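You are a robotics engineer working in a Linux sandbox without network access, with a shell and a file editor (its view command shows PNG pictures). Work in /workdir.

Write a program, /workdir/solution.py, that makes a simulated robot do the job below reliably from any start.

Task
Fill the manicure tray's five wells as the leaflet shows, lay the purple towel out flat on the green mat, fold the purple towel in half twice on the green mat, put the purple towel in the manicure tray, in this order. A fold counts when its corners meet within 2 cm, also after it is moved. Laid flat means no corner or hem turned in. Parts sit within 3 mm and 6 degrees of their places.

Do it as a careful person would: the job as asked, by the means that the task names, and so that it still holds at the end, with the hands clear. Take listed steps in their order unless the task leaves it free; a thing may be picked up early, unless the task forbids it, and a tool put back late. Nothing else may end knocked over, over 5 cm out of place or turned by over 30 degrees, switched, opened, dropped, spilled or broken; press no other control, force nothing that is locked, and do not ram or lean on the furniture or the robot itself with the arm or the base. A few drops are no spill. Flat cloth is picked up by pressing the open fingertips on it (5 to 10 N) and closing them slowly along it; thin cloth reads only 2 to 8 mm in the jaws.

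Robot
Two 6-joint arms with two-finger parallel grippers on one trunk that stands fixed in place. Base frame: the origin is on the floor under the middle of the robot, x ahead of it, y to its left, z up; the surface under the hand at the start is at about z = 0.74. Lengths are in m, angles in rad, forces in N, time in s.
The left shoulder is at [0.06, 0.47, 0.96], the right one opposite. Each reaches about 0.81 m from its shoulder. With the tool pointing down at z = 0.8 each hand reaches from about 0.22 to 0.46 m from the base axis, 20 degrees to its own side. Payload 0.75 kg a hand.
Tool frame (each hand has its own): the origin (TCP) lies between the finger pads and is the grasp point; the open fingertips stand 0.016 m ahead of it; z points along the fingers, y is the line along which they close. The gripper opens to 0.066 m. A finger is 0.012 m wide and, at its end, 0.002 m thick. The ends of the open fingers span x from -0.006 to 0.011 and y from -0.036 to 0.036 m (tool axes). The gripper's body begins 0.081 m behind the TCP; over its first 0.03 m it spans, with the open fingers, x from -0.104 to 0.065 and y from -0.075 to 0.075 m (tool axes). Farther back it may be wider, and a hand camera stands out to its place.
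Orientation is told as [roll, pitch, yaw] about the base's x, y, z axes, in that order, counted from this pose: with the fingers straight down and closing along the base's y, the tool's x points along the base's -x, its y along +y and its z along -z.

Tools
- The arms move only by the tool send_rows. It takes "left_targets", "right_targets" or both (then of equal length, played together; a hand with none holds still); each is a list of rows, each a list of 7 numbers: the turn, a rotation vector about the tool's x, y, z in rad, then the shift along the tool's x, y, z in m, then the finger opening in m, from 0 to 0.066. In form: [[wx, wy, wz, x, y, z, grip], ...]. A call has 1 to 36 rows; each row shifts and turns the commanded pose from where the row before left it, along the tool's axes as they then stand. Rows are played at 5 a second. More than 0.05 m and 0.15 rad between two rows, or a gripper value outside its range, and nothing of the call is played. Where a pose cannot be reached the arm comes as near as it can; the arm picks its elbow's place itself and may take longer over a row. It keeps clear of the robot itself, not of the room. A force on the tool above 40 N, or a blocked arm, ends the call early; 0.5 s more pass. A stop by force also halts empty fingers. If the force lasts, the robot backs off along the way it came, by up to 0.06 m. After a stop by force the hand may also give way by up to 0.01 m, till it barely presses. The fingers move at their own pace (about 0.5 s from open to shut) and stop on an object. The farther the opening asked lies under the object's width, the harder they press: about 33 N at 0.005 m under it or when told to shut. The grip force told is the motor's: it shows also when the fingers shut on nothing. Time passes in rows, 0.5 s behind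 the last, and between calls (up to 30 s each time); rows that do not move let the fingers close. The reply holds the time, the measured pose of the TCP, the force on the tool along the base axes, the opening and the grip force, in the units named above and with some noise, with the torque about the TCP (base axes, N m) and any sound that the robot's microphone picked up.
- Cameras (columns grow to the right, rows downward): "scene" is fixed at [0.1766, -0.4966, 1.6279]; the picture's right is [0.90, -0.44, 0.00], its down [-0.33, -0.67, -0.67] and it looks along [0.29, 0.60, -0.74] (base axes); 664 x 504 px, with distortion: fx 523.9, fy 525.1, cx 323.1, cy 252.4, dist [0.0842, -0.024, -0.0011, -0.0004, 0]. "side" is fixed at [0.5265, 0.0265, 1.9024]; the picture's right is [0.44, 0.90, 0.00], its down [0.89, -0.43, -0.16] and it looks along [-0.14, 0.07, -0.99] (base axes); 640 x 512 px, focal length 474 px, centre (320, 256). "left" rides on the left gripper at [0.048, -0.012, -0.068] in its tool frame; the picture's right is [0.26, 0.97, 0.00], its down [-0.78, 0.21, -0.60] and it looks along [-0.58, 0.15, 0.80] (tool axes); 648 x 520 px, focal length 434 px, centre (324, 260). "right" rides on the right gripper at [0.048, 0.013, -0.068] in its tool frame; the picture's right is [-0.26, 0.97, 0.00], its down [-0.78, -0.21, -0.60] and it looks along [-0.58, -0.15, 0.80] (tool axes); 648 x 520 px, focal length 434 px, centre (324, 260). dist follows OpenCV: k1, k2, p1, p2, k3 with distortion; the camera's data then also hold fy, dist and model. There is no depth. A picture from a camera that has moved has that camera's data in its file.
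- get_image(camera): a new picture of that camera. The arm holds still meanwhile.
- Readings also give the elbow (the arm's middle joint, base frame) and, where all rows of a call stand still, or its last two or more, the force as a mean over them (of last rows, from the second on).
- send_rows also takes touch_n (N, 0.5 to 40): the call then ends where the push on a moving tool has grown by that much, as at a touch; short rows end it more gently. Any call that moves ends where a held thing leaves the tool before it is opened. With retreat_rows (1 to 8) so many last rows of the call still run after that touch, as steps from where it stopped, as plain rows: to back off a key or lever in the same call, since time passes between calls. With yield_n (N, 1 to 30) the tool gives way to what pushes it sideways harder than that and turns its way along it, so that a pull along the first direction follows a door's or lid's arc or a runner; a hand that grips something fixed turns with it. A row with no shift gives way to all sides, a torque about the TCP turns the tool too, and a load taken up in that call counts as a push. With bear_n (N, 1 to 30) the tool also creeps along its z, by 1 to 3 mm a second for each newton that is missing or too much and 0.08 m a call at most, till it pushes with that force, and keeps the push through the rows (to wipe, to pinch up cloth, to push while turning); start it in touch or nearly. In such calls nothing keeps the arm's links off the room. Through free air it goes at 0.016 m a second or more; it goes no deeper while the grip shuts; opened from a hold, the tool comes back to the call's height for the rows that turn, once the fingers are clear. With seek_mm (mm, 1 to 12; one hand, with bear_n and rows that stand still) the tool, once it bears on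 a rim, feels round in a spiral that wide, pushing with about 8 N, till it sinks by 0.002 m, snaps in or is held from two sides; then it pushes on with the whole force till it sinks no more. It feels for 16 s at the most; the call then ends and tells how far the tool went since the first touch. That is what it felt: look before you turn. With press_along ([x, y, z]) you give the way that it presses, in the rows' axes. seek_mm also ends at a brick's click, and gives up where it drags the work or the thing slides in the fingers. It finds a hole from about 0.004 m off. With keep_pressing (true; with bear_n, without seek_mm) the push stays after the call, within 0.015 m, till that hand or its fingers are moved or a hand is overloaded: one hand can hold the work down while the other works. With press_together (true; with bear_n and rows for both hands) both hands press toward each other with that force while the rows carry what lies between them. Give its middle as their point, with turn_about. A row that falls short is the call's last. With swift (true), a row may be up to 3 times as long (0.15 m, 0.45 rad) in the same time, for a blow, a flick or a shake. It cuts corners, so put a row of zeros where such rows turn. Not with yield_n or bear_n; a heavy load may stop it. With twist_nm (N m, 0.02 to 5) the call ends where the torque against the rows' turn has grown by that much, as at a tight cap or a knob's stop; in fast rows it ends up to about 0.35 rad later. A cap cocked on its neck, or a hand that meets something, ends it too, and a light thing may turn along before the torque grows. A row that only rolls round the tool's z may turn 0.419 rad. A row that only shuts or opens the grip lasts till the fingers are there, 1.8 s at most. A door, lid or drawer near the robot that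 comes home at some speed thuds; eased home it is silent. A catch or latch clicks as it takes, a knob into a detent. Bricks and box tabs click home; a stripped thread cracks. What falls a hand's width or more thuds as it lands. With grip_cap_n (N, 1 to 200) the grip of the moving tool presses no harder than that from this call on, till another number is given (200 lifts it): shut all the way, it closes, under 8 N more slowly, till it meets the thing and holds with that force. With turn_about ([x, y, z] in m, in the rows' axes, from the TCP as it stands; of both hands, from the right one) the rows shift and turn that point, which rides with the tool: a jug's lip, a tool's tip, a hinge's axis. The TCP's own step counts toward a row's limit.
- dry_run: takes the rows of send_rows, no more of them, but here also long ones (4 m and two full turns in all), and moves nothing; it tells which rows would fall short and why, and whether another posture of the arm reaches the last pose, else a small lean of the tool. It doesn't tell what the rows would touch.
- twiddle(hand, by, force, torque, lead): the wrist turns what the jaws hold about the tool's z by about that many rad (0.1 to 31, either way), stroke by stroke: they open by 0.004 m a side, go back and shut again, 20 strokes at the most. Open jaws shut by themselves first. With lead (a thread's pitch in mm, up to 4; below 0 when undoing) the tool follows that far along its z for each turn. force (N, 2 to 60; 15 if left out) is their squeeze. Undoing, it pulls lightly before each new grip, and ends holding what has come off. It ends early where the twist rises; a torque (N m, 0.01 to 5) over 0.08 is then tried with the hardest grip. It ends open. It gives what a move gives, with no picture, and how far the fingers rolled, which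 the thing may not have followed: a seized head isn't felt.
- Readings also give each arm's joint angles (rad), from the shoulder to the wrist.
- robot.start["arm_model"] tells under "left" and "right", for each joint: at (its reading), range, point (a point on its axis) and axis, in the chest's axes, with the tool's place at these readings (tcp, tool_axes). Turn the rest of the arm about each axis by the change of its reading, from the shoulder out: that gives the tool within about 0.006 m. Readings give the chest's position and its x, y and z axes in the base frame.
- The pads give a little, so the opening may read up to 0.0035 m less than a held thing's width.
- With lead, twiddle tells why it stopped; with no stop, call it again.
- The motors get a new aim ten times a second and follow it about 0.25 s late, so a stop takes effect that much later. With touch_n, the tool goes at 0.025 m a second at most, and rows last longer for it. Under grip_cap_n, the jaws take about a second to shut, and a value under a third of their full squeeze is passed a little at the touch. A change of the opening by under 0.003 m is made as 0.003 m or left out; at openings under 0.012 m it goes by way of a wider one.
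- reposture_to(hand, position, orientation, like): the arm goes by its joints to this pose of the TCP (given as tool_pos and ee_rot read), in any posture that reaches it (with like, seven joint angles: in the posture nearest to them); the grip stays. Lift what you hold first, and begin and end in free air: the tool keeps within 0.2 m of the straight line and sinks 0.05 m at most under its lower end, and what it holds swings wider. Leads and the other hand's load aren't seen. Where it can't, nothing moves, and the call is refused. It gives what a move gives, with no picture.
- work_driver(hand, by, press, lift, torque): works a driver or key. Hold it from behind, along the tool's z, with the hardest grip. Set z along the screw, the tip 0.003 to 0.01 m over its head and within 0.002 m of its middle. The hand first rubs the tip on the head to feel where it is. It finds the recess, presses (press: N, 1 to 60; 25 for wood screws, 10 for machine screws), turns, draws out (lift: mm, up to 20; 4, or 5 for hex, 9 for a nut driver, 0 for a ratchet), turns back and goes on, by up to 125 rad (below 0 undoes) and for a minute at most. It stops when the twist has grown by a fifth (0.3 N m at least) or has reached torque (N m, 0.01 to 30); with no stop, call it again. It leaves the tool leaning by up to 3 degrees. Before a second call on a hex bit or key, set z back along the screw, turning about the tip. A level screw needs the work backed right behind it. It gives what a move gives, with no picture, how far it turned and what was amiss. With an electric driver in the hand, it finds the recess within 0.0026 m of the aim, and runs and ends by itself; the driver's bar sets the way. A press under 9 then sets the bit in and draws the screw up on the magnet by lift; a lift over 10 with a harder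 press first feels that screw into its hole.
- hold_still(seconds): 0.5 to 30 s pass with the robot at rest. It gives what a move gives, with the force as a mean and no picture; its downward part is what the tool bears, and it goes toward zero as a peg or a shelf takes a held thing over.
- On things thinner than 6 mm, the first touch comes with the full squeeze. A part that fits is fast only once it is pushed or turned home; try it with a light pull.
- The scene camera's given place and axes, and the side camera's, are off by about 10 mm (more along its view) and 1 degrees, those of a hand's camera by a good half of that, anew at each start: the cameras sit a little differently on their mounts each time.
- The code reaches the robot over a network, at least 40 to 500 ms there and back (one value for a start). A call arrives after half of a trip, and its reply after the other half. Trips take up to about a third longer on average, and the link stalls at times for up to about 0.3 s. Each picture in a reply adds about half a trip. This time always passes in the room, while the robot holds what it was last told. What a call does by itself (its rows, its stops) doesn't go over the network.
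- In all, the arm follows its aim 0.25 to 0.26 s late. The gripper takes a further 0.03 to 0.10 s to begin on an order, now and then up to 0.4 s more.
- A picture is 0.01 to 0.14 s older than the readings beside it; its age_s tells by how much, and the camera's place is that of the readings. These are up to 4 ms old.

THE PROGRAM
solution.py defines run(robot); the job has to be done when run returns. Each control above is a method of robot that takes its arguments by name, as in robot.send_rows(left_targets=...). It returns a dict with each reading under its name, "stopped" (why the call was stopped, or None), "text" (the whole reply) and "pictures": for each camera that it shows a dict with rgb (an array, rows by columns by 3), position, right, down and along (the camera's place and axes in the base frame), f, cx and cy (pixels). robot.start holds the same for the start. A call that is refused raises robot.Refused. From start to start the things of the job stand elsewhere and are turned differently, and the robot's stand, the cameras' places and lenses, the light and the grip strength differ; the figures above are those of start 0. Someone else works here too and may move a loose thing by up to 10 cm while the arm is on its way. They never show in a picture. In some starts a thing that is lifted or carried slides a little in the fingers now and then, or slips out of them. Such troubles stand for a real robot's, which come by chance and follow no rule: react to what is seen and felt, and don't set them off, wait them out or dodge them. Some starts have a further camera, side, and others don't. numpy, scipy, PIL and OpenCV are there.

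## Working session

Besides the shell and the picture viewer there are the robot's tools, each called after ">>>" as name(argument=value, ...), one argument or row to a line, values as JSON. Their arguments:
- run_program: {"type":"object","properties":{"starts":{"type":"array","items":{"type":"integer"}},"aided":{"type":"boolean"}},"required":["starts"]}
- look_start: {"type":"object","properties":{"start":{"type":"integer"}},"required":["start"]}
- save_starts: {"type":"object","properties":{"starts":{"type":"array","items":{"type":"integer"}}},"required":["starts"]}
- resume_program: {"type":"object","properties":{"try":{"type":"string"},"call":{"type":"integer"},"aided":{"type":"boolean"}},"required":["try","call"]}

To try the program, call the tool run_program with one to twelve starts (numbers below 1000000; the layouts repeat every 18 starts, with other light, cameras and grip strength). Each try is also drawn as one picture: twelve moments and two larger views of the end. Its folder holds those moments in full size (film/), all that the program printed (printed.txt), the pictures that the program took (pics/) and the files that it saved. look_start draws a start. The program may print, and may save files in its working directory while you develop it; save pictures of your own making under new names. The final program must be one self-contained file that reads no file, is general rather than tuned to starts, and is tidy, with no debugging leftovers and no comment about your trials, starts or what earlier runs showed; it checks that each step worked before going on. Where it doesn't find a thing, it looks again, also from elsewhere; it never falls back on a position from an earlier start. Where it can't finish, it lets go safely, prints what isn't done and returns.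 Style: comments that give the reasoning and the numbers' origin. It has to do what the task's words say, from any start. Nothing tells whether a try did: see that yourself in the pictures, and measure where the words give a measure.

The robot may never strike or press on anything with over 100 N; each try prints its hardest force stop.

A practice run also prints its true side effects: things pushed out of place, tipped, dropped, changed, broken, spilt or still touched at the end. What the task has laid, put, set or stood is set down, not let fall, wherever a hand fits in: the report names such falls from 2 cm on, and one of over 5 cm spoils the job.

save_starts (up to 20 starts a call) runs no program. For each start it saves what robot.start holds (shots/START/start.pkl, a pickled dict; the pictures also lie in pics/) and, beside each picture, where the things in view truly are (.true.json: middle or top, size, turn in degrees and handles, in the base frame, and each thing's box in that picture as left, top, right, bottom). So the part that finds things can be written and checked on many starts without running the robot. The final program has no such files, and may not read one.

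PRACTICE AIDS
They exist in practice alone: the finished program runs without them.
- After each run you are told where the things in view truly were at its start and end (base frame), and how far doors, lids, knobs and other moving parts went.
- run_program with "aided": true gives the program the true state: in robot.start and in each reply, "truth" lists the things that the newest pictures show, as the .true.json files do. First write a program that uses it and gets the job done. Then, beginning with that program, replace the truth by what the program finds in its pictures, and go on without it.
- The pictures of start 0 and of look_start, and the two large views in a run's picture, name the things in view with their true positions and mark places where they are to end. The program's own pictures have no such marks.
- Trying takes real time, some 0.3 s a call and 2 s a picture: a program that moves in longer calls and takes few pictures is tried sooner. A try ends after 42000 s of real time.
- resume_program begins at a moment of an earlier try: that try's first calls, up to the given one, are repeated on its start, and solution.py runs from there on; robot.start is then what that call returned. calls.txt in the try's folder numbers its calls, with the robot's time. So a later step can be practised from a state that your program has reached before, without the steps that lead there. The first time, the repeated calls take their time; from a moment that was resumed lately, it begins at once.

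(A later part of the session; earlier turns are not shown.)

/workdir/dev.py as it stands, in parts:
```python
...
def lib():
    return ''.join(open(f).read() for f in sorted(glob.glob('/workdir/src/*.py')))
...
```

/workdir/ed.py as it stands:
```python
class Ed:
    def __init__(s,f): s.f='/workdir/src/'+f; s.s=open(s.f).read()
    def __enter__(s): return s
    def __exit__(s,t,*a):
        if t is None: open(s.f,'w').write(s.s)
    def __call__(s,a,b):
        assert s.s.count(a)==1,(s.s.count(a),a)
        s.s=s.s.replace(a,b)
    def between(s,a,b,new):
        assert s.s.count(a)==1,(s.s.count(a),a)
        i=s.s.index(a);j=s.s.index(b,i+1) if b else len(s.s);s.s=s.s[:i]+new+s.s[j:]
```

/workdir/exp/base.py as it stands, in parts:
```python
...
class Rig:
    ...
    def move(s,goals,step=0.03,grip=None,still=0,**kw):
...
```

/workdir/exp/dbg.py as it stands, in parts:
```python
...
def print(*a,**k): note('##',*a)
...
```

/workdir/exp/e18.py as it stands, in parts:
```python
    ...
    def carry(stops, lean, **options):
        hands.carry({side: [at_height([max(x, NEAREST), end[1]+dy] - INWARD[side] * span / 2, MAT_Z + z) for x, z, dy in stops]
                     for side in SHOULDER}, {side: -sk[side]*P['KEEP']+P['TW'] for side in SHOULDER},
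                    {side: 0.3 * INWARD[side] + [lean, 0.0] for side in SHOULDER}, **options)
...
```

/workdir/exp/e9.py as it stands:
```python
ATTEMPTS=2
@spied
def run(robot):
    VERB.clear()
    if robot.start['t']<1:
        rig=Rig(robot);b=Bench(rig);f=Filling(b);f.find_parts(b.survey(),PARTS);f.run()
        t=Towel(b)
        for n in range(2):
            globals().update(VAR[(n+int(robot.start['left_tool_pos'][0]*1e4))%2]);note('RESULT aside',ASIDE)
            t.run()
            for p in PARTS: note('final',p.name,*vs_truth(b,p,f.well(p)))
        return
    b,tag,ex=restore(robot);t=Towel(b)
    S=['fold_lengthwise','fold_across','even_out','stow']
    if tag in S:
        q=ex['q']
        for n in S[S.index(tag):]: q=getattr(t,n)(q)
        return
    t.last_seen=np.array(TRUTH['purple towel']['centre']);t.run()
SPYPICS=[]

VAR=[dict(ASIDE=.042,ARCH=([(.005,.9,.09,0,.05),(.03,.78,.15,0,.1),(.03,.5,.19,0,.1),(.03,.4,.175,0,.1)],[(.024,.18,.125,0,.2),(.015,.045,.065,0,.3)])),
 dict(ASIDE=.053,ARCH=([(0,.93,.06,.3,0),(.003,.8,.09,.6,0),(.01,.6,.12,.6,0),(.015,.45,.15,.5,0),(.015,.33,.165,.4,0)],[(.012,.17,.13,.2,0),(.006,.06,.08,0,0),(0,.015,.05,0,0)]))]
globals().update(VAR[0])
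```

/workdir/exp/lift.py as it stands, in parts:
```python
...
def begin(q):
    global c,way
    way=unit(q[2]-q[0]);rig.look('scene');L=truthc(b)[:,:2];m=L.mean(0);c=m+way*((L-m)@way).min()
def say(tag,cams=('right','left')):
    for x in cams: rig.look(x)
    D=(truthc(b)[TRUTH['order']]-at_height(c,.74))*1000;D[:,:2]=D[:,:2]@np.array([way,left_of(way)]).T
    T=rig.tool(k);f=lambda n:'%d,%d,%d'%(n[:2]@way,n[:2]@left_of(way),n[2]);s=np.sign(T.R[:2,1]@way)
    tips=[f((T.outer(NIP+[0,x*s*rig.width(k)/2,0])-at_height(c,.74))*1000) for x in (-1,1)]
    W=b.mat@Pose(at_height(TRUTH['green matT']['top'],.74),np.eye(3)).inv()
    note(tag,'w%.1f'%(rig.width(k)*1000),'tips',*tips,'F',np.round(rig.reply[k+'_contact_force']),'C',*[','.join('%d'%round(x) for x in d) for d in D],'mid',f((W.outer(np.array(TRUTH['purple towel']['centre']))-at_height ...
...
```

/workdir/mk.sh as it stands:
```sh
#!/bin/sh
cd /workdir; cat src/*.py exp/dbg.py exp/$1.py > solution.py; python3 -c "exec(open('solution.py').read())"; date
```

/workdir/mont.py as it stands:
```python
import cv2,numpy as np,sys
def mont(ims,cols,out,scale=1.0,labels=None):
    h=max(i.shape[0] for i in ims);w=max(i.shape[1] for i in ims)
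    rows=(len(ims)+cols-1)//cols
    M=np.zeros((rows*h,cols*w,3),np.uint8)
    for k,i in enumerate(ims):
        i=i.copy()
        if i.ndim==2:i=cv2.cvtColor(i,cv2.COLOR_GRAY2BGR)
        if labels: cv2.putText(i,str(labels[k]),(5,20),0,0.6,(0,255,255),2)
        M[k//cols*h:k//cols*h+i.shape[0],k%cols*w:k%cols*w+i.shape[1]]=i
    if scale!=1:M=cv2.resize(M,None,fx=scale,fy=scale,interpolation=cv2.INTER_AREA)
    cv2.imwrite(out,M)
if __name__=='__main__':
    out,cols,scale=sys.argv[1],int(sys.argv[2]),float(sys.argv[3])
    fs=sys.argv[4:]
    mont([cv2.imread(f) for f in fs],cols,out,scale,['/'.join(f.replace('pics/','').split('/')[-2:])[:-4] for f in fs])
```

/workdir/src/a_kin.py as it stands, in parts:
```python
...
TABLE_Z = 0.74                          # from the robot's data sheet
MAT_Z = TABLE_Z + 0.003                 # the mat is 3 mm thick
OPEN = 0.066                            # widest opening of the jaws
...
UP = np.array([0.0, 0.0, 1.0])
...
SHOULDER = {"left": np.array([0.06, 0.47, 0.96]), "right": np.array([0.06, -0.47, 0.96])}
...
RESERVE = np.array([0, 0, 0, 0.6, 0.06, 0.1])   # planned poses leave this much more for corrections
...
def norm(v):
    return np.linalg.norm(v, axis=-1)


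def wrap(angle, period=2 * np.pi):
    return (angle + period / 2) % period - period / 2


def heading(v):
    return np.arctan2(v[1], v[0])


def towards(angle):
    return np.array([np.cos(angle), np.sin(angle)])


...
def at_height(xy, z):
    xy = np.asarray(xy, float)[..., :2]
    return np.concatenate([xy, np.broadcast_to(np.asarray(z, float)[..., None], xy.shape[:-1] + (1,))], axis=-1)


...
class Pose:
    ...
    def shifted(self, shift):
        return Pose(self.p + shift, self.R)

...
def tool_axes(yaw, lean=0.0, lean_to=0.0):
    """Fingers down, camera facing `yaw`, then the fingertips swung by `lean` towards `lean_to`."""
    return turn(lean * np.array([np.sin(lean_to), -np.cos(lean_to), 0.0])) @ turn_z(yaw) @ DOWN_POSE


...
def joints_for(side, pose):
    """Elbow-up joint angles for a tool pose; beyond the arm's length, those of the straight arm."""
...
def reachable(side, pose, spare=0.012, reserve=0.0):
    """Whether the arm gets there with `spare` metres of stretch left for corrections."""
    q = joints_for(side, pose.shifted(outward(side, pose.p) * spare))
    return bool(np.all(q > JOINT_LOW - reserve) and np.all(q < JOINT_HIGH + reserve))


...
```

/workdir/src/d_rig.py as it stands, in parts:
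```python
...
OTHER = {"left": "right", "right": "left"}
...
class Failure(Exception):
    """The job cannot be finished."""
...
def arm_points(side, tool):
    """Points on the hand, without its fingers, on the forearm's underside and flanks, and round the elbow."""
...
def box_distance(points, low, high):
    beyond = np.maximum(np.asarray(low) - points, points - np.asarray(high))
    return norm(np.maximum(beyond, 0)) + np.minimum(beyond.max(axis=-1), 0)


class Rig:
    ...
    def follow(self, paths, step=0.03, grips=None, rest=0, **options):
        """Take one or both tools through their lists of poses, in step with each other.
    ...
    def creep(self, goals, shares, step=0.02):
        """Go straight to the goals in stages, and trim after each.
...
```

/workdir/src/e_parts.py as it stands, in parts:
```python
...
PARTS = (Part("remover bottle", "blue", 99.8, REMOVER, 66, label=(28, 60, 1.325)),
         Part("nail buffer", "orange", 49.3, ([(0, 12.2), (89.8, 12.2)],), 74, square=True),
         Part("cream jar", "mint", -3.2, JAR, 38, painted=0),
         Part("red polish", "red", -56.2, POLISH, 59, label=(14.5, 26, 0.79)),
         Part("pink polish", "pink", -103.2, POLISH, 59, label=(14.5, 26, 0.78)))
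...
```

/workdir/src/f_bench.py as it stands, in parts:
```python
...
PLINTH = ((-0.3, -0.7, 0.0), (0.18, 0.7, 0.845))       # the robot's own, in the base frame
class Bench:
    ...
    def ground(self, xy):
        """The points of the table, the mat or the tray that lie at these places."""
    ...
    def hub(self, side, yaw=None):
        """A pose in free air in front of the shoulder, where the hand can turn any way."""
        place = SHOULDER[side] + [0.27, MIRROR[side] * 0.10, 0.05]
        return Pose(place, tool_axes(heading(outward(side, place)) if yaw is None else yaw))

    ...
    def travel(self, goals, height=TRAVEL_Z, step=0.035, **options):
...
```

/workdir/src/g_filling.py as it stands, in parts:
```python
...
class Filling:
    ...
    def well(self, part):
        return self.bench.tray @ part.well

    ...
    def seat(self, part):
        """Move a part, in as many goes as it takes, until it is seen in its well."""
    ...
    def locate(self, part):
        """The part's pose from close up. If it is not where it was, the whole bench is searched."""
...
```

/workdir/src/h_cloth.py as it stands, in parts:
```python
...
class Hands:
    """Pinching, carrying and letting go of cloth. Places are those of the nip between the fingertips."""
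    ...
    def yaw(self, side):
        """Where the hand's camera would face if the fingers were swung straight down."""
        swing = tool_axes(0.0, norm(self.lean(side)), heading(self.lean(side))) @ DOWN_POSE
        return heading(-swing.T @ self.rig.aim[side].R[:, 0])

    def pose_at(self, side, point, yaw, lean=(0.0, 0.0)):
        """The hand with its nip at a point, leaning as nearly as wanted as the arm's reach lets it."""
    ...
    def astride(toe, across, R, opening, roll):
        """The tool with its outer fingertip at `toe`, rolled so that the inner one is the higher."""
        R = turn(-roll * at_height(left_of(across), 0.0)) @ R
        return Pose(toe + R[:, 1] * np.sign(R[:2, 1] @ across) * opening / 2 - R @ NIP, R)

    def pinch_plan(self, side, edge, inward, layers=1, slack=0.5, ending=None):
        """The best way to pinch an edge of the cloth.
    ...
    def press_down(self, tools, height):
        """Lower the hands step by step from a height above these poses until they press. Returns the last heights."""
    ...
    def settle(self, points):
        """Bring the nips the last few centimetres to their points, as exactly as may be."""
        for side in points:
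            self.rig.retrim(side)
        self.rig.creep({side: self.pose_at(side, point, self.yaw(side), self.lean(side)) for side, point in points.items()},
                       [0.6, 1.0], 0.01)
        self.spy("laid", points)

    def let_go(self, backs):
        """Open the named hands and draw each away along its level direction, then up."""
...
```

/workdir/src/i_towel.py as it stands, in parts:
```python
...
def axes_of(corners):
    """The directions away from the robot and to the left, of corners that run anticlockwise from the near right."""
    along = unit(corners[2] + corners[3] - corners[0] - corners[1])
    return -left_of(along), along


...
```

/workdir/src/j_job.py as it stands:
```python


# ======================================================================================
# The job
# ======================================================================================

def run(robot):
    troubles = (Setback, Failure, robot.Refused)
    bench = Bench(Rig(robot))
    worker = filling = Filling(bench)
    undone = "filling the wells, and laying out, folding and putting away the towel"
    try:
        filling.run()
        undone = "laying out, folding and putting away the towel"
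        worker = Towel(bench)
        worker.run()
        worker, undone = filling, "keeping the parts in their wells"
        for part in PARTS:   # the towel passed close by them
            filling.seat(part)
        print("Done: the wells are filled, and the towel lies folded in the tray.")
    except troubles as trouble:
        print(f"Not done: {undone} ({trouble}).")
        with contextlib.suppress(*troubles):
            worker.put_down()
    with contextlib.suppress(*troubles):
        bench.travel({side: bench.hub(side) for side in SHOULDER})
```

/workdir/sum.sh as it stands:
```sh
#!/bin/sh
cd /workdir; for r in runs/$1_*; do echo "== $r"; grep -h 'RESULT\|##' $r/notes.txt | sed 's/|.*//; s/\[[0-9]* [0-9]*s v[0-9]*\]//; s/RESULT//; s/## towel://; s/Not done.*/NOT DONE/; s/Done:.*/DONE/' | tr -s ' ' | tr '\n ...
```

```bash
cd /workdir && python3 - <<'E'
from ed import Ed
with Ed('g_filling.py') as r:
    r("""            waiting.remove(part)
""","""            waiting.remove(part)
        self.check()

    def check(self):
        \"\"\"Look at all the wells until none needs mending, for a hand at work may nudge a neighbour.\"\"\"
        for _ in range(4):
            if not sum(self.seat(part) for part in PARTS):
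                return
        raise Failure("the parts do not stay in their wells")
""")
    r("""until it is seen in its well.\"\"\"
        for _ in range(16):""","""until it is seen in its well. Returns how many it took.\"\"\"
        for goes in range(16):""")
    r("""self.locate(part)):
                    return
""","""self.locate(part)):
                    return goes
""")
with Ed('j_job.py') as r:
    r("""        for part in PARTS:   # the towel passed close by them
            filling.seat(part)
""","""        filling.check()   # the towel passed close by them
""")
E
./sum.sh 066 | cut -c1-330; ./sum.sh 075 | cut -c1-330
```

```text
== runs/066_start36

 -1; fold1 A 5,0 B 8,2 ; fold2 A 6,0 B 5,17 B-A -1,3 SPREAD 18 ; measured 17.1; stow A 14,-3 B -3,14 B-A -12,-2 SPREAD 21 ; its corners cannot be made out;
 -1; fold1 A 10,0 B 6,3 ; fold2 A 9,-2 B 6,18 B-A -3,4 SPREAD 19 ; its corners cannot be made out;
 +1; fold1 A 5,-4 B 8,2 ; fold2 A 5,-4 B 16,30 B-A 10,6 SPREAD 34 ; measured 33.5; its corners do not meet;
 -1; fold1 A 5,3 B 12,3 ; fold2 A 5,3 B 20,26 B-A 3,6 SPREAD 33 ; measured 40.4; its corners do not meet; ## NOT DONE;

== runs/066_start37
 ## NOT DONE;

== runs/066_start38

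 -1; fold1 A 4,2 B 5,5 ; fold2 A 4,2 B 3,16 B-A 3,1 SPREAD 16 ; measured 16.1; its bottom layer was left behind;
 -1; fold1 A 4,0 B 2,0 ; fold2 A 5,0 B 1,33 B-A -1,6 SPREAD 33 ; its corners cannot be made out;
 +1; fold1 A -1,-2 B 5,3 ; it does not lie neatly folded;
 +1; fold1 A 3,-3 B 7,-1 ; it does not lie neatly folded; ## NOT DONE;

== runs/066_start39

 -1; the move was stopped: stopped in row 8 (left hand): the arm was blocked (upper arm on something outside); the commanded pose is now the measured one;
 +1; fold1 A 3,-2 B 1,-1 ; fold2 A 2,-3 B 4,24 B-A 12,12 SPREAD 28 ; measured 28.4; it does not lie neatly folded;
 -1; fold1 A 4,5 B 1,5 ; it does not lie neatly folded;
 +1; fold1 A 5,-6 B 4,-1 ; fold2 A 5,-6 B 7,25 B-A 25,7 SPREAD 34 ; measured 36.7; its corners do not meet; ## NOT DONE;

== runs/066_start40

 +1; fold1 A 6,-2 B 3,2 ; fold2 A 5,-2 B 9,25 B-A 13,20 SPREAD 37 ; measured 46.9; its corners do not meet; that part of the towel is out of reach;
 +1; fold1 A 3,-3 B -4,-2 ; fold2 A 3,-3 B -5,21 B-A -8,12 SPREAD 27 ; measured 26.9; the move was stopped: stopped in row 3 (left hand): the arm was blocked (forearm on the other arm); the commanded pose is now the measured one;
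 +1; fold1 A 4,-4 B 4,-3 ; fold2 A 4,-4 B 5,27 B-A 11,25 SPREAD 42 ; measured 41.2; its corners do not meet; ## NOT DONE;

== runs/066_start41

 -1; fold1 A 3,3 B 5,6 ; fold2 A 4,3 B 4,15 B-A -3,2 SPREAD 15 ; its corners cannot be made out;
 +1; fold1 A 1,-3 B 2,-1 ; it does not lie neatly folded;
 -1; fold1 A 5,-2 B 2,-1 ; fold2 A 6,-4 B 7,29 B-A 1,17 SPREAD 33 ; measured 33.0; its corners do not meet;
 -1; fold1 A 3,0 B 4,8 ; fold2 A 3,0 B 5,14 B-A 5,3 SPREAD 15 ; measured 14.1; stow A 0,8 B 3,11 B-A 9,-1 SPREAD 13 ; its corners cannot be made out; ## NOT DONE;

== runs/066_start42
 the move was stopped: stopped in row 2 (right hand): the force on the tool passed its limit at 40 N (the readings are from after the stop); the commanded pose is now the measured one;
 -1; fold1 A 15,-1 B 12,2 ; fold2 A 15,-1 B 9,16 B-A 0,6 SPREAD 18 ; measured 19.8; its bottom layer was left behind;
 -1; fold1 A -6,5 B 9,7 ; fold2 A -5,7 B 11,14 B-A 1,3 SPREAD 18 ; measured 29.7; its corners do not meet;
 -1; fold1 A 16,4 B 18,3 ; fold2 A 15,2 B 15,16 B-A -2,6 SPREAD 22 ; its corners cannot be made out; ## NOT DONE;

== runs/075_start37

 -1; fold1 A 4,9 B 8,10 ; fold2 A 4,8 B 6,9 B-A 3,3 SPREAD 14 ; measured 13.9; it does not lie neatly folded;
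 +1; fold1 A 1,8 B 6,10 ; fold2 A 2,8 B 5,7 B-A 4,15 SPREAD 24 ; measured 25.0; its corners do not meet;
 +1; fold1 A 0,8 B 7,8 ; fold2 A 0,9 B 6,7 B-A 4,16 SPREAD 25 ; measured 27.3; its corners do not meet;
 -1; fold1 A 5,8 B 27,13 ; it does not lie neatly folded; ## NOT DONE;

== runs/075_start43
 the move was stopped: stopped in row 4 (left hand): the held thing left the tool; the commanded pose is now the measured one;
 +1; fold1 A -1,6 B 8,8 ; fold2 A 0,6 B 7,5 B-A 7,17 SPREAD 25 ; measured 30.5; its corners do not meet;
 +1; fold1 A 8,9 B 9,10 ; fold2 A 7,8 B 2,13 B-A 3,6 SPREAD 18 ; measured 18.8; even A 10,14 B -3,9 B-A 4,0 SPREAD 17 ; measured 16.4; stow A 12,12 B -7,8 B-A 1,1 SPREAD 17 ; measured 13.8; ## DONE;

== runs/075_start44

 +1; fold1 A 4,2 B 8,5 ; fold2 A 4,2 B 4,19 B-A 5,2 SPREAD 19 ; measured 19.4; it does not lie neatly folded;
 +1; fold1 A 14,-3 B 7,1 ; fold2 A 14,-5 B -2,21 B-A 0,8 SPREAD 22 ; measured 22.4; even A -7,-22 B -10,9 B-A -14,-14 SPREAD 32 ; measured 14.4; stow A 24,9 B -14,13 B-A -8,-11 SPREAD 28 ; measured 19.0; its corners have come apart in the tray;
 -1; fold1 A 14,5 B -3,7 ; fold2 A 14,4 B -1,14 B-A -4,-1 SPREAD 15 ; measured 15.0; stow A 22,11 B -6,7 B-A -12,-8 SPREAD 28 ; measured 15.8; ## DONE;

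== runs/075_start45

 -1; fold1 A 6,6 B 9,7 ; fold2 A 7,5 B 4,14 B-A -6,-2 SPREAD 16 ; measured 15.8; it does not lie neatly folded;
 +1; fold1 A 2,11 B 11,10 ; fold2 A 1,10 B 8,6 B-A 6,0 SPREAD 14 ; measured 22.0; it does not lie neatly folded; the towel is not in the fingers;
 +1; fold1 A 2,5 B 7,6 ; fold2 A 2,4 B 4,11 B-A 17,-7 SPREAD 21 ; measured 20.0; it does not lie neatly folded; ## NOT DONE;

== runs/075_start46

 +1; fold1 A -2,6 B 7,8 ; fold2 A -2,5 B -21,27 B-A 16,5 SPREAD 34 ; its corners cannot be made out;
 -1; fold1 A -8,12 B 20,13 ; fold2 A -7,13 B 19,2 B-A 14,3 SPREAD 27 ; measured 28.1; its corners do not meet;
 -1; fold1 A 22,10 B 33,9 ; fold2 A 23,9 B 30,13 B-A 2,-3 SPREAD 33 ; its corners cannot be made out;
 -1; fold1 A -5,1 B -29,5 ; fold2 A -6,2 B -28,13 B-A 15,6 SPREAD 32 ; measured 41.6; its corners do not meet; ## NOT DONE;

== runs/075_start47

 -1; fold1 A 8,5 B 22,9 ; fold2 A 11,6 B 18,20 B-A 7,0 SPREAD 26 ; measured 27.7; its corners do not meet;
 +1; fold1 A -1,4 B 9,4 ; fold2 A -1,4 B 15,-4 B-A 9,10 SPREAD 19 ; measured 23.5; it does not lie neatly folded;
 -1; fold1 A -10,10 B 10,12 ; fold2 A -9,12 B 7,10 B-A 3,-9 SPREAD 20 ; measured 29.2; its corners do not meet;
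 +1; fold1 A -1,4 B 8,4 ; fold2 A -1,4 B 7,6 B-A 9,29 SPREAD 36 ; measured 45.8; its corners do not meet; ## NOT DONE;

== runs/075_start48

 -1; fold1 A 8,8 B 20,6 ; fold2 A 8,7 B 18,13 B-A 6,-2 SPREAD 22 ; its corners cannot be made out;
 +1; fold1 A 1,6 B 5,7 ; fold2 A 1,6 B -4,17 B-A 18,-7 SPREAD 27 ; measured 24.7; its corners do not meet;
 +1; fold1 A 4,5 B 6,5 ; fold2 A 4,4 B -9,18 B-A 18,3 SPREAD 24 ; measured 38.5; its corners do not meet;
 +1; fold1 A 2,4 B 6,6 ; fold2 A 2,4 B 3,9 B-A 5,13 SPREAD 21 ; measured 22.5; it does not lie neatly folded; ## NOT DONE;

== runs/075_start49

 -1; fold1 A 1,9 B 15,7 ; fold2 A 3,9 B 11,11 B-A 13,0 SPREAD 22 ; measured 23.7; its bottom layer was left behind;
 -1; fold1 A 17,8 B 13,8 ; fold2 A 18,6 B 14,10 B-A 12,-1 SPREAD 29 ; measured 28.6; its corners do not meet; the towel is not in the fingers;
 +1; fold1 A 8,-1 B 10,3 ; fold2 A 7,-1 B 1,14 B-A 13,-1 SPREAD 18 ; measured 17.9; its bottom layer was left behind; ## NOT DONE;
```

```bash
cd /workdir && sed -n 95,180p src/a_kin.py; sed -n 1,30p src/f_bench.py; grep -n "def " src/f_bench.py
```

```text
        return (np.asarray(points) - self.p) @ self.R

    def shifted(self, shift):
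        return Pose(self.p + shift, self.R)

    def nudged(self, twist):
        """Turned by twist[:3] about its own origin and shifted by twist[3:], both in outer axes."""
        return Pose(self.p + twist[3:], turn(twist[:3]) @ self.R)

    def twist_to(self, other):
        return np.r_[turn_of(other.R @ self.R.T), other.p - self.p]

    def ahead(self, distance):
        return self.shifted(self.R[:, 2] * distance)

    def blend(self, other, share):
        return Pose(self.p + share * (other.p - self.p), self.R @ turn(share * turn_of(self.R.T @ other.R)))


def tool_axes(yaw, lean=0.0, lean_to=0.0):
    """Fingers down, camera facing `yaw`, then the fingertips swung by `lean` towards `lean_to`."""
    return turn(lean * np.array([np.sin(lean_to), -np.cos(lean_to), 0.0])) @ turn_z(yaw) @ DOWN_POSE


def joint_frames(side, q):
    """A point on each joint's axis, the axes, and the tool's pose, for six joint angles."""
    m = MIRROR[side]
    chain = (((0, 0, 0), (0, 0, m)), ((0, 0, 0), (0, 1, 0)), (UPPER_ARM, (0, 1, 0)),
             ((0, 0, FOREARM), (0, 0, m)), ((0, 0, 0), (0, 1, 0)), ((0, 0, 0), (0, 0, m)))
    p, R, points, axes = SHOULDER[side], np.eye(3), [], []
    for (link, axis), angle in zip(chain, q):
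        p = p + R @ link
        points.append(p)
        axes.append(R @ axis)
        R = R @ turn(np.multiply(axis, angle))
    return np.array(points), np.array(axes), Pose(p + R[:, 2] * HAND, R)


def joints_for(side, pose):
    """Elbow-up joint angles for a tool pose; beyond the arm's length, those of the straight arm."""
    w = pose.p - HAND * pose.R[:, 2] - SHOULDER[side]
    upper, crank = norm(UPPER_ARM), np.arctan2(UPPER_ARM[0], UPPER_ARM[2])
    cos_bend = np.clip((w @ w - upper ** 2 - FOREARM ** 2) / (2 * upper * FOREARM), -1, 1)
    bend, swing = np.arccos(cos_bend), heading(w)
    lift = (np.arctan2(norm(w[:2]), w[2]) - crank
            - np.arctan2(FOREARM * np.sin(bend), upper + FOREARM * cos_bend))
    R = (turn_z(swing) @ turn([0, lift + bend + crank, 0])).T @ pose.R
    m = MIRROR[side]
    return np.array([m * swing, lift, bend + crank, m * np.arctan2(R[1, 2], R[0, 2]),
                     np.arccos(np.clip(R[2, 2], -1, 1)), m * np.arctan2(R[2, 1], -R[2, 0])])


def outward(side, point):
    """The level direction in which the arm stretches to get to a point."""
    return at_height(unit(np.asarray(point)[:2] - SHOULDER[side][:2]), 0.0)


def reachable(side, pose, spare=0.012, reserve=0.0):
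    """Whether the arm gets there with `spare` metres of stretch left for corrections."""
    q = joints_for(side, pose.shifted(outward(side, pose.p) * spare))
    return bool(np.all(q > JOINT_LOW - reserve) and np.all(q < JOINT_HIGH + reserve))


def attainable(side, pose):
    """Whether a pose may be commanded. A straighter arm than this reads false forces, and its elbow may snap through."""
    return reachable(side, pose, 0.004, RESERVE)


def drawn_in(side, pose):
    """The pose, shifted towards the shoulder if the wrist would else come within 4 mm of full stretch."""
    wrist = pose.p - HAND * pose.R[:, 2] - SHOULDER[side]
    return pose.shifted(unit(wrist) * min(0.0, norm(UPPER_ARM) + FOREARM - 0.004 - norm(wrist)))


def within_reach(side, pose):
    """The pose itself, or else one that is drawn in and turned towards an easy lean as little as need be."""
    if attainable(side, pose):
        return pose
    way = outward(side, pose.p)
    swing = np.cross(pose.R[:, 2], unit(0.7 * way - UP))
    for amount in np.linspace(0.1, 3.0, 60) ** 2:
        for back, share in ((0.05, 0.0), (0.0, 1.0), (0.035, 0.7)):
            nearer = pose.nudged(np.r_[swing * min(share * amount, 1.2), -way * back * amount])
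            if attainable(side, nearer):
                return nearer
    return joint_frames(side, np.clip(joints_for(side, pose), JOINT_LOW, JOINT_HIGH))[2]


# ======================================================================================
# The workplace: what stands where, and how a hand gets about in it
# ======================================================================================

TRAVEL_Z = TABLE_Z + 0.22   # a carried bottle clears a standing one at this height of the TCP

# The bench's fixed surroundings in the mat's frame, measured in the scene camera's pictures.
WALL_Y = 0.575              # the wall on the left
TABLE_FRONT = -0.225        # the table's front edge
BOARDS = ((0.19, -0.26, 0.26), (0.135, -1.1, -0.48))   # leaflet stands: front foot x, y from, y to
BOARD_SLOPE, BOARD_HEIGHT = 0.6, 0.27                  # they lean back by 0.6 rad
OTHER_KIT = ((-0.15, -1.1, 0.0), (0.15, -0.565, 0.05))  # someone else's work, to the right
PLINTH = ((-0.3, -0.7, 0.0), (0.18, 0.7, 0.845))       # the robot's own, in the base frame


class Bench:
    """What is known of the things on the table, and the moves that keep clear of them."""

    def __init__(self, rig):
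        self.rig, self.cal = rig, rig.cal
        self.places = {}     # part -> pose of its foot, for the parts that stand or lie about
        self.loads = {}      # side -> (part, its pose in the tool's frame)
        self.heap = None     # search tree of points in the towel, as long as that is only in the way

    @property
    def mat(self):
        return self.cal.frame("mat")

21:    def __init__(self, rig):
28:    def mat(self):
32:    def tray(self):
35:    def ground(self, xy):
47:    def gap(self, points, ignore=(), ground=True):
64:    def room(self, side, tool, width=OPEN, ignore=(), touching=False):
72:    def apart(self, side, tool, other=None):
79:    def allows(self, side, tool, spare=0.012):
84:    def hub(self, side, yaw=None):
89:    def _swing(self, side, start, end):
98:    def route(self, side, goal, height=TRAVEL_Z):
116:    def low_height(self, side, goal):
118:        def room(height):
130:    def travel(self, goals, height=TRAVEL_Z, step=0.035, **options):
147:    def viewpoint(self, side, target, yaw, distance, lean=0.0, other=None):
164:    def fixed_views(self, pictures=None):
169:    def clutter(self, view):
179:    def mark(self, view, slack=0.02, landmarks=tuple(LANDMARKS)):
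184:    def find_landmarks_roughly(self):
198:    def survey(self):
233:    def find_tray(self, views):
239:    def tray_in_place(self, views):
243:    def register(self, views):
252:    def sweep(self):
269:    def find_heap(self, views):
```

```bash
cd /workdir && sed -n 30,175p src/f_bench.py; cat exp/mock.py | head -40
```

```text
    @property
    def tray(self):
        return self.cal.frame("tray")

    def ground(self, xy):
        """The points of the table, the mat or the tray that lie at these places."""
        points = at_height(xy, TABLE_Z)
        for landmark, size in LANDMARKS.items():
            local = self.cal.frame(landmark).inner(points)[..., :2]
            points[..., 2] = np.where(np.all(np.abs(local) < size[:2] / 2, axis=-1), TABLE_Z + size[2], points[..., 2])
        sunken = box_distance(self.tray.inner(points)[..., :2], *COMPARTMENT) < 0
        points[..., 2] = np.where(sunken, TABLE_Z + TRAY_FLOOR, points[..., 2])
        return points

    # ---- clearance ----

    def gap(self, points, ignore=(), ground=True):
        """The least distance from these points to anything known."""
        local = self.mat.inner(points)
        gaps = [WALL_Y - local[:, 1], box_distance(local, *OTHER_KIT), box_distance(points, *PLINTH)]
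        for foot, y_from, y_to in BOARDS:
            front = (foot - local[:, 0]) * np.cos(BOARD_SLOPE) + local[:, 2] * np.sin(BOARD_SLOPE)
            gaps.append(np.max([front, y_from - local[:, 1], local[:, 1] - y_to, local[:, 2] - BOARD_HEIGHT], axis=0))
        if ground:
            gaps.append(points[:, 2] - MAT_Z)
        if "tray" not in ignore:
            size = LANDMARKS["tray"]
            gaps.append(box_distance(self.tray.inner(points), size * [-0.5, -0.5, 0], size * [0.5, 0.5, 1]))
        gaps += [part.distance(pose.inner(points)) for part, pose in self.places.items() if part not in ignore]
        if self.heap is not None:   # soft, and known only by a hull that is too large
            gaps.append(0.004 + self.heap.query(points, distance_upper_bound=0.04)[0])
        return float(np.min(gaps))

    def room(self, side, tool, width=OPEN, ignore=(), touching=False):
        """The gap round the arm at a pose; with `touching`, the fingertips may be on the ground."""
        body, jaws = arm_points(side, tool), jaw_points(width)
        if side in self.loads and self.loads[side][0] not in ignore:
            part, held = self.loads[side]
            jaws = np.vstack([jaw_points(part.grip_width), held.outer(part.skin)])
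        return min(self.gap(body, ignore), self.gap(tool.outer(jaws), ignore, ground=not touching))

    def apart(self, side, tool, other=None):
        """The gap between this arm at a pose and the other one, where it is or at `other`."""
        other = other or self.rig.aim[OTHER[side]]
        clouds = [np.vstack([arm_points(arm, pose), pose.outer(jaw_points(OPEN))])[::2]
                  for arm, pose in ((side, tool), (OTHER[side], other))]
        return float(cdist(*clouds).min())

    def allows(self, side, tool, spare=0.012):
        return reachable(side, tool, -0.015) and reachable(side, self.cal.reading_for(side, tool), spare)

    # ---- travel ----

    def hub(self, side, yaw=None):
        """A pose in free air in front of the shoulder, where the hand can turn any way."""
        place = SHOULDER[side] + [0.27, MIRROR[side] * 0.10, 0.05]
        return Pose(place, tool_axes(heading(outward(side, place)) if yaw is None else yaw))

    def _swing(self, side, start, end):
        """Poses from start to end with the joints moving evenly, so that none runs into its stop."""
        first, last = joints_for(side, start), joints_for(side, end)
        path = []
        for share in np.linspace(0, 1, 3 + int(np.abs(last - first).max() / 0.2))[1:-1]:
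            pose = joint_frames(side, first + share * (last - first))[2]
            path.append(pose.shifted(UP * max(0.0, min(start.p[2], end.p[2]) - pose.p[2])))
        return path + [end]

    def route(self, side, goal, height=TRAVEL_Z):
        """Up to the travel height, across, and down; by way of the hub where that gives more room."""
        start = self.rig.aim[side]
        up, over = (pose.shifted(UP * max(0.0, height - pose.p[2])) for pose in (start, goal))
        best = None
        for pull in (0.0, 0.3, 0.6, 1.0):
            stops = [up]
            for end in (up, over) if pull else ():
                q, home = joints_for(side, end), joints_for(side, self.hub(side))
                stops.append(joint_frames(side, q + pull * (home - q) * [1, 1, 1, 1, 1, 0])[2])
            path = [pose for a, b in zip(stops, stops[1:] + [over]) for pose in self._swing(side, a, b)]
            room = min(self.room(side, pose) for pose in path[:-1])
            if best is None or room > best[0] + 0.003:
                best = (room, path)
            if room > min(0.03, self.room(side, up), self.room(side, over)) - 0.002:
                break
        return [up] + best[1] + [goal]

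    def low_height(self, side, goal):
        """The lowest travel height at which hand and load keep 2 cm from everything, or nearest to that."""
        def room(height):
            route = self.route(side, goal, height)[1:-1]
            between = [a.blend(b, share) for a, b in zip(route, route[1:]) for share in (0.25, 0.5, 0.75)]
            return min(0.02, *(self.room(side, pose) for pose in route + between))

        best = (-np.inf, None)
        for height in max(self.rig.aim[side].p[2], goal.p[2]) + np.array([0.0, 0.025, 0.05, 0.08, 0.12]):
            best = max(best, (round(room(height), 3), -height))
            if best[0] >= 0.02:
                break
        return -best[1]

    def travel(self, goals, height=TRAVEL_Z, step=0.035, **options):
        routes = {}
        for side, goal in goals.items():
            if side in self.rig.adrift:
                self.rig.move(side, self.route(side, goal, height)[0])
                self.rig.refresh_command(side)
            self.rig.trim[side][:] = 0
            routes[side] = self.route(side, goal, height)
        count = max(len(route) for route in routes.values())
        routes = {side: route + route[-1:] * (count - len(route)) for side, route in routes.items()}
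        if len(routes) == 2 and min(self.apart("left", *pair) for pair in zip(routes["left"], routes["right"])) < 0.05:
            first = max(SHOULDER, key=lambda side: MIRROR[side] * self.rig.aim[side].p[1])   # it is in the other's way
            self.rig.follow({first: routes.pop(first)}, step, **options)
        self.rig.follow(routes, step, **options)

    # ---- looking ----

    def viewpoint(self, side, target, yaw, distance, lean=0.0, other=None):
        """A tool pose that has the target in the gap between the open fingers, or None.

        The hand leans outward by as much more than `lean` as it takes to get there. It keeps
        away from the other hand, if that one's pose is given as `other`.
        """
        window = unit([-0.4, -0.1 * MIRROR[side], 0.9])
        bearing = heading(outward(side, target))
        for extra in np.arange(0, 1.0, 0.07):
            for twist in (0.0, 0.3, -0.3):
                R = tool_axes(yaw + twist, lean + extra, bearing)
                tool = Pose(target - R @ (window * distance + self.cal.told_mount[side].p), R)
                if (tool.p[0] > 0.2 and self.allows(side, tool) and self.room(side, tool) > 0.035
                        and (other is None or self.apart(side, tool, other) > 0.07)):
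                    return tool
        return None

    def fixed_views(self, pictures=None):
        """Pictures of the fixed cameras, leaving out one that is dazzled."""
        views = [self.rig.look(camera, pictures and pictures[camera]) for camera in self.rig.fixed_cameras]
        return [view for view in views if np.median(view.value) < 0.93 and view.paint("green").any()]

    def clutter(self, view):
        """Where the parts are in a view, with a margin."""
        poses = {**self.places, **{part: self.rig.tool(side) @ held for side, (part, held) in self.loads.items()}}
        mask = np.zeros(view.shape, bool)
        for part, pose in poses.items():
            points = pose.outer(part.skin + 0.005 * unit((part.skin - UP * part.height / 2) / [1, 1, 3]))
            if view.pose.inner(points)[:, 2].min() > 0.01:
from dev import *
import time,sys,traceback
exec(lib());ATTEMPTS=1
np.set_printoptions(precision=3,suppress=True,linewidth=200)
class Fake:
    class Refused(Exception): pass
    def __init__(s,st):
        s.start=st;s.r={k:v for k,v in st.items() if k!='pictures'};s.p={k:read_pose(st,k) for k in SHOULDER};s.t=0;s.worst={};s.tag=''
    def send_rows(s,**kw):
        n=0;T={k:kw[k+'_targets'] for k in SHOULDER if k+'_targets' in kw};n=len(next(iter(T.values())))
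        tag='/'.join(f.name for f in traceback.extract_stack()[1:-3])[-45:]
        for i in range(n):
            for k in T:
                r=np.array(T[k][i]);assert norm(r[:3])<=.15 and norm(r[3:6])<=.05 and 0<=r[6]<=.066,r
                q0=joints_for(k,s.p[k]);s.p[k]=s.p[k]@Pose(r[3:6],turn(r[:3]));s.r[k+'_width']=max(r[6],.008)
                q=joints_for(k,s.p[k])
                for nm,val,lim in(('room',B.room(k,s.p[k],r[6],['tray'],True),.004),('jump',-abs(q-q0).max(),-.7),('reach',reachable(k,s.p[k],-.004,RESERVE+.01)*1.,.5),('apart',B.apart(k,s.p[k],s.p[OTHER[k]]),.04)):
                    if val<lim: s.worst[nm,k,tag]=min(s.worst.get((nm,k,tag),9),round(float(val),3))
                s.r[k+'_joint angles']=np.insert(q,2,0);s.r[k+'_tool_pos']=s.p[k].p;s.r[k+'_ee_rot']=Rotation.from_matrix(s.p[k].R@DOWN_POSE).as_euler('xyz')
        s.t+=n/5+.6;s.r['stopped']=None;return dict(s.r)
    def get_image(s,camera): return s.start
def shape(P):
    f=Footprint.__new__(Footprint);f.views=[];f.z=MAT_Z;f.grid=Grid(*WORK_AREA,.002);m=np.zeros(f.grid.shape,np.uint8)
    cv2.fillPoly(m,[f.grid.cells(np.array(P)).round().astype(np.int32)],1);f.mask=m>0;f.area=m.sum()*4e-6;f.middle=f.grid.xy[f.mask].mean(0);f.outline=f.grid.points(outlines(f.mask,1.)[0][0]);return f
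def box(x0,x1,y0,y1): return shape([[x0,y0],[x1,y0],[x1,y1],[x0,y1]])
Bench.register=Bench.tray_in_place=lambda s,v:True
MM=[]
def find_corners(v,f): return np.array([[0,0,0],[0,.004,-.004],[.003,MM.pop(0),.01]])
Footprint.covers0=Footprint.covers;Footprint.covers=lambda s,p:s.covers0(p) if np.ndim(p)>1 else False
_cp=Hands.close_posts
def cp(s,k,p,w):
    r=_cp(s,k,p,w);R=[(t@s.rig.cal.mount[k]).p-p for t in r]
    if os.environ.get('V')=='2' and p[1]>.35:print(p,w,[[(s.bench.viewpoint(k,p,heading(w)+o,d,0) is not None)*1 for d in (.17,.2,.24,.3)] for o in np.arange(-1.6,1.7,.4)],s.bench.gap(p[None],['tray'],False))
    if os.environ.get('V'):print('   posts',k,*['az%d el%d d%d;'%(np.degrees(wrap(heading(-x)-heading(w))),np.degrees(np.arcsin(unit(x)[2])),norm(x)*1000) for x in R])
    return r
Hands.close_posts=cp
if 'ARCH' in globals():
    exec('VAR='+open('exp/e9.py').read().split('VAR=')[1]);globals().update(VAR[int(os.environ.get('A',0))])
for st_i in map(int,os.environ['S'].split()):
    st,seen=load(st_i);rb=Fake(st);rig=Rig(rb);B=Bench(rig);t0=time.time()
```

```bash
cd /workdir && grep -n "JOINT_\|RESERVE\|^HAND\|FOREARM =\|UPPER_ARM =" src/a_kin.py | head -8; grep -n -A7 "^FINGER = " src/*.py; cat > exp/sc1.py <<'E'
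from dev import *
exec(lib())
np.set_printoptions(precision=2,suppress=True,linewidth=200)
for mx in (.461,.511,.561):
  for y in (.0,.06,.12,.2):
    p=np.array([mx-.1845-.035,y,.74]);s=''
    for wd in (0,20,45):
      for roll in (.7,.96):
        way=towards(np.radians(wd));best=''
        for sg in (1,-1):
            T=Hands.astride(p,way,tool_axes(heading(way)+sg*np.pi/2),.05,roll)
            if reachable('left',T,.008,RESERVE):
                P=arm_points('left',T);q=joints_for('left',T)
                best+='%s%s%3d '%('+-'[sg<0],'*' if not reachable('left',T,.008) else '',1000*box_distance(P,*PLINTH).min())
        s+='| %d/%.1f %-12s'%(wd,roll,best)
    print(mx,y,s)
E
python3 - < exp/sc1.py
```

```text
26:UPPER_ARM = np.array([0.0596, 0.0, 0.3])
27:FOREARM = 0.3
28:HAND = 0.1997
31:JOINT_LOW = np.array([-3.0, -1.78, 0.30, -1.8, 0.22, -3.0])
32:JOINT_HIGH = np.array([3.0, 1.205, 3.05, 1.8, 2.17, 3.0])
33:RESERVE = np.array([0, 0, 0, 0.6, 0.06, 0.1])   # planned poses leave this much more for corrections
155:    return bool(np.all(q > JOINT_LOW - reserve) and np.all(q < JOINT_HIGH + reserve))
160:    return reachable(side, pose, 0.004, RESERVE)
src/c_calib.py:13:FINGER = np.array([[16, -1.8, 8.2, 0.1, 1.7], [-24, -14.1, 16.8, 3.2, 18.1], [-33, -18, 27, 4, 23],
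src/c_calib.py-14-                   [-45, -24, 31, 5, 25], [-55, -24, 29, 5, 26], [-81, -22, 22, 5, 26]]) / 1000
src/c_calib.py-15-FINGER_MIDDLE = 0.003   # the fingertips' middle lies this far along the tool's x
src/c_calib.py-16-
src/c_calib.py-17-# One standard deviation of each thing that may be wrong with an arm's readings. Together they
src/c_calib.py-18-# give the few millimetres and 2 to 6 degrees that the data sheet names.
src/c_calib.py-19-ARM_SPREAD = np.r_[0.015, 0.008, 0.01, 0.05, 0.03, 0.06,      # joint zeros, rad
src/c_calib.py-20-                   1e-4, 0.0007, 0.002, 0.006, 0.01, 0.02,    # sag, rad per N m
0.461 0.0 | 0/0.7 +-44 --44   | 0/1.0 +-66 --66   | 20/0.7 +-44 --44   | 20/1.0 +-68 --66   | 45/0.7 +-40 --36   | 45/1.0             
0.461 0.06 | 0/0.7 +-44 --44   | 0/1.0 +-66 --66   | 20/0.7 +-44 --44   | 20/1.0 +-68 --66   | 45/0.7 +-40 --36   | 45/1.0 +-48 --44   
0.461 0.12 | 0/0.7 +-44 --44   | 0/1.0 +-66 --66   | 20/0.7 +-44 --44   | 20/1.0 +-68 --66   | 45/0.7 +-40 --36   | 45/1.0 +-48 --44   
0.461 0.2 | 0/0.7 +-44 --44   | 0/1.0 +-66 --66   | 20/0.7 +-44 --44   | 20/1.0 +-68 --66   | 45/0.7 +-40 --36   | 45/1.0 +-48 --44   
0.511 0.0 | 0/0.7 + -4 - -4   | 0/1.0 +-16 --16   | 20/0.7 + -7 - -5   | 20/1.0 +-26 --17   | 45/0.7 +-15 - 13   | 45/1.0             
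0.511 0.06 | 0/0.7 + -4 - -4   | 0/1.0 +-16 --16   | 20/0.7 + -7 - -5   | 20/1.0 +-26 --17   | 45/0.7 +-15 - 13   | 45/1.0 +-35 --13   
0.511 0.12 | 0/0.7 + -4 - -4   | 0/1.0 +-16 --16   | 20/0.7 + -7 - -5   | 20/1.0 +-26 --17   | 45/0.7 +-15 - 13   | 45/1.0 +-35 --13   
0.511 0.2 | 0/0.7 + -4 - -4   | 0/1.0 +-16 --16   | 20/0.7 + -7 - -5   | 20/1.0 +-26 --17   | 45/0.7 +-15 - 13   | 45/1.0 +-35 --13   
0.561 0.0 | 0/0.7 + 45 - 45   | 0/1.0 +  0 -  0   | 20/0.7 + 29 - 43   | 20/1.0 + -3 -  0   | 45/0.7             | 45/1.0             
0.561 0.06 | 0/0.7 + 45 - 45   | 0/1.0 +  0 -  0   | 20/0.7 + 29 - 43   | 20/1.0 + -3 -  0   | 45/0.7 + 18 - 58   | 45/1.0 +-11 - 16   
0.561 0.12 | 0/0.7 + 45 - 45   | 0/1.0 +  0 -  0   | 20/0.7 + 29 - 43   | 20/1.0 + -3 -  0   | 45/0.7 + 18 - 58   | 45/1.0 +-11 - 16   
0.561 0.2 | 0/0.7 + 45 - 45   | 0/1.0 +*  0 -  0  | 20/0.7 + 29 - 43   | 20/1.0 + -3 -  0   | 45/0.7 + 18 - 58   | 45/1.0 +-11 - 16   
```

```bash
cd /workdir && cat >> exp/lift.py <<'E'

def drag(shift):
    global c
    ax=np.array(axes_of(Q[0]));p=c+np.array([.07,.11])@ax;yaw=heading(ax[1])+np.pi
    def T(p,z): return h.pose_at(k,at_height(p,MAT_Z+z),yaw)
    b.travel({k:T(p,.11),OTHER[k]:b.hub(OTHER[k])},TABLE_Z+.16,grips={k:OPEN});rig.creep({k:T(p,.046)},[.5,1.]);z=h.press_down({k:T(p,.016)},.03)[k]
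    give=lambda p:np.interp(norm(p-SHOULDER[k][:2]),[.3,.7],[.002,.013])
    rig.follow({k:[T(p+s*np.array(shift),.016-give(p+s*np.array(shift))) for s in np.linspace(0,1,9)[1:]]},.015);say('dragged',['right'])
    rig.trim[k][:]=0;rig.move(k,rig.aim[k].shifted(UP*.1));begin(Q[0])
def trial(OFF=.008,lead=0.,bite=.05,high=.012,press=1.,rel=.018,step=.002,lay=True,cams=('scene',)):
    global c,way
    plan=h.pinch_plan(k,c+OFF*way,way,4,.25)
    b.travel({k:plan.wide.shifted(UP*.09),OTHER[k]:b.hub(OTHER[k])},TABLE_Z+.16,grips={k:plan.opening})
    rig.creep({k:plan.wide.shifted(UP*.03)},[.5,1.]);z=h.press_down({k:plan.wide},.03)[k];say('down',[k])
    end=plan.shut.shifted(at_height(lead*plan.across,0.))
    rig.follow({k:[end.shifted(UP*z*press)]},step,grips={k:0},grip_cap_n=200,rest=3);say('shut',[k])
    h.holding[k]=wrap(h.yaw(k)-heading(plan.across));rig.trim[k][:]=0
    rig.follow({k:[plan.shut.shifted(UP*.045)]},.012);say('up',[k])
    sw=lambda st,lean=0,**o:h.carry({k:[at_height(c+a*way,MAT_Z+z) for a,z in st]},{k:heading(way)},{k:lean*way},**o)
    sw([(.105,.12)],step=.018);say('one',[k])
    if not lay: return
    sw([(.175,.2),(.235,.265),(.22,.27)],step=.018,rest=3);say('hung',[k])
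    sw([(0.22, 0.22), (0.175, 0.18), (0.115, 0.125), (0.06, 0.068)],.5,step=.012)
    h.settle({k:b.ground(c+.034*way)+UP*rel});say('laid',[k]);h.let_go({k:-.6*way});say('end',[k])
E
cat > queue.txt <<'E'
k='right';begin(Q[0]);trial()
begin(Q[0]);trial()
begin(Q[0]);trial(lead=.015,rel=.03)
begin(Q[0]);drag([0,.2]);trial(rel=.03)
E
./mk.sh e19
```

```text
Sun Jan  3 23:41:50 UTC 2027
```

>>> resume_program(
  try="066_start38",
  call=457,
  aided=true,
)

```text
start 38: the program ran to its end; ended at 892 s after 27 calls; force stops 0; side effects: none; picture: runs/084_start38/film.png
truly, at the start (base frame, m): manicure tray middle [0.6, 0.459, 0.751], turned 2.0 degrees; red polish bottle middle [0.36, 0.207, 0.775], turned -31.0 degrees; remover bottle middle [0.385, 0.361, 0.789], turned 8.0 degrees; cuticle cream jar middle [0.405, 0.465, 0.76], turned -149.0 degrees; pink polish bottle middle [0.385, -0.377, 0.775], turned -110.0 degrees; nail buffer block middle [0.378, -0.27, 0.785], turned 90.0 degrees; purple towel middle [0.584, -0.3, 0.762], its own corners [[0.534, -0.203, 0.743], [0.549, -0.337, 0.742], [0.652, -0.415, 0.743], [0.621, -0.148, 0.747]], 28% lying open; green mat top [0.561, 0.07, 0.743], turned 90.0 degrees; manicure tray top [0.568, 0.458, 0.746], turned 92.0 degrees
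truly, at the end (base frame, m): manicure tray middle [0.598, 0.459, 0.751], turned 3.0 degrees; red polish bottle middle [0.704, 0.408, 0.783], turned -88.0 degrees; remover bottle middle [0.697, 0.563, 0.797], turned -88.0 degrees; cuticle cream jar middle [0.702, 0.461, 0.768], turned 80.0 degrees; pink polish bottle middle [0.706, 0.36, 0.783], turned -87.0 degrees; nail buffer block middle [0.699, 0.514, 0.793], turned 2.0 degrees; purple towel middle [0.469, -0.027, 0.755], its own corners [[0.391, -0.119, 0.754], [0.393, -0.124, 0.765], [0.391, -0.109, 0.766], [0.395, -0.113, 0.746]], 26% lying open; green mat top [0.561, 0.07, 0.743], turned 90.0 degrees; manicure tray top [0.567, 0.458, 0.746], turned 93.0 degrees
[27 892s v10] end real 222 cpu 1 MB 166
```

>>> resume_program(
  try="066_start38",
  call=457,
  aided=true,
)

```text
start 38: the program ran to its end; ended at 892 s after 26 calls; force stops 0; side effects: none; picture: runs/085_start38/film.png
truly, at the start (base frame, m): manicure tray middle [0.6, 0.459, 0.751], turned 2.0 degrees; red polish bottle middle [0.36, 0.207, 0.775], turned -31.0 degrees; remover bottle middle [0.385, 0.361, 0.789], turned 8.0 degrees; cuticle cream jar middle [0.405, 0.465, 0.76], turned -149.0 degrees; pink polish bottle middle [0.385, -0.377, 0.775], turned -110.0 degrees; nail buffer block middle [0.378, -0.27, 0.785], turned 90.0 degrees; purple towel middle [0.584, -0.3, 0.762], its own corners [[0.534, -0.203, 0.743], [0.549, -0.337, 0.742], [0.652, -0.415, 0.743], [0.621, -0.148, 0.747]], 28% lying open; green mat top [0.561, 0.07, 0.743], turned 90.0 degrees; manicure tray top [0.568, 0.458, 0.746], turned 92.0 degrees
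truly, at the end (base frame, m): manicure tray middle [0.598, 0.459, 0.751], turned 3.0 degrees; red polish bottle middle [0.704, 0.408, 0.783], turned -88.0 degrees; remover bottle middle [0.697, 0.563, 0.797], turned -88.0 degrees; cuticle cream jar middle [0.702, 0.461, 0.768], turned 80.0 degrees; pink polish bottle middle [0.706, 0.36, 0.783], turned -87.0 degrees; nail buffer block middle [0.699, 0.514, 0.793], turned 2.0 degrees; purple towel middle [0.467, -0.011, 0.757], its own corners [[0.402, -0.118, 0.746], [0.399, -0.132, 0.757], [0.393, -0.117, 0.76], [0.527, -0.054, 0.746]], 29% lying open; green mat top [0.561, 0.07, 0.743], turned 90.0 degrees; manicure tray top [0.567, 0.458, 0.746], turned 93.0 degrees; purple round bead middle [0.506, -0.59, 0.753], turned -90.0 degrees; white round bead middle [0.556, -0.54, 0.753], turned -90.0 degrees; black round bead middle [0.556, -0.59, 0.753], turned -90.0 degrees; gold flat bead middle [0.606, -0.54, 0.75], turned -90.0 degrees; red round bead middle [0.606, -0.59, 0.753], turned -90.0 degrees
[26 892s v10] end real 220 cpu 1 MB 167
```

>>> resume_program(
  try="066_start38",
  call=457,
  aided=true,
)

```text
start 38: the program ran to its end; ended at 894 s after 26 calls; force stops 0; side effects: none; picture: runs/086_start38/film.png
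truly, at the start (base frame, m): manicure tray middle [0.6, 0.459, 0.751], turned 2.0 degrees; red polish bottle middle [0.36, 0.207, 0.775], turned -31.0 degrees; remover bottle middle [0.385, 0.361, 0.789], turned 8.0 degrees; cuticle cream jar middle [0.405, 0.465, 0.76], turned -149.0 degrees; pink polish bottle middle [0.385, -0.377, 0.775], turned -110.0 degrees; nail buffer block middle [0.378, -0.27, 0.785], turned 90.0 degrees; purple towel middle [0.584, -0.3, 0.762], its own corners [[0.534, -0.203, 0.743], [0.549, -0.337, 0.742], [0.652, -0.415, 0.743], [0.621, -0.148, 0.747]], 28% lying open; green mat top [0.561, 0.07, 0.743], turned 90.0 degrees; manicure tray top [0.568, 0.458, 0.746], turned 92.0 degrees
truly, at the end (base frame, m): manicure tray middle [0.598, 0.459, 0.751], turned 3.0 degrees; red polish bottle middle [0.704, 0.408, 0.783], turned -88.0 degrees; remover bottle middle [0.697, 0.563, 0.797], turned -88.0 degrees; cuticle cream jar middle [0.702, 0.461, 0.768], turned 80.0 degrees; pink polish bottle middle [0.706, 0.36, 0.783], turned -87.0 degrees; nail buffer block middle [0.699, 0.514, 0.793], turned 2.0 degrees; purple towel middle [0.452, -0.031, 0.755], its own corners [[0.396, -0.144, 0.756], [0.406, -0.136, 0.767], [0.4, -0.123, 0.768], [0.396, -0.135, 0.746]], 26% lying open; green mat top [0.561, 0.07, 0.743], turned 90.0 degrees; manicure tray top [0.567, 0.458, 0.746], turned 93.0 degrees; purple round bead middle [0.506, -0.59, 0.753], turned -90.0 degrees; white round bead middle [0.556, -0.54, 0.753], turned -90.0 degrees; black round bead middle [0.556, -0.59, 0.753], turned -90.0 degrees; gold flat bead middle [0.606, -0.54, 0.75], turned -90.0 degrees; red round bead middle [0.606, -0.59, 0.753], turned -90.0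 degrees
[26 893s v10] end real 256 cpu 1 MB 167
```

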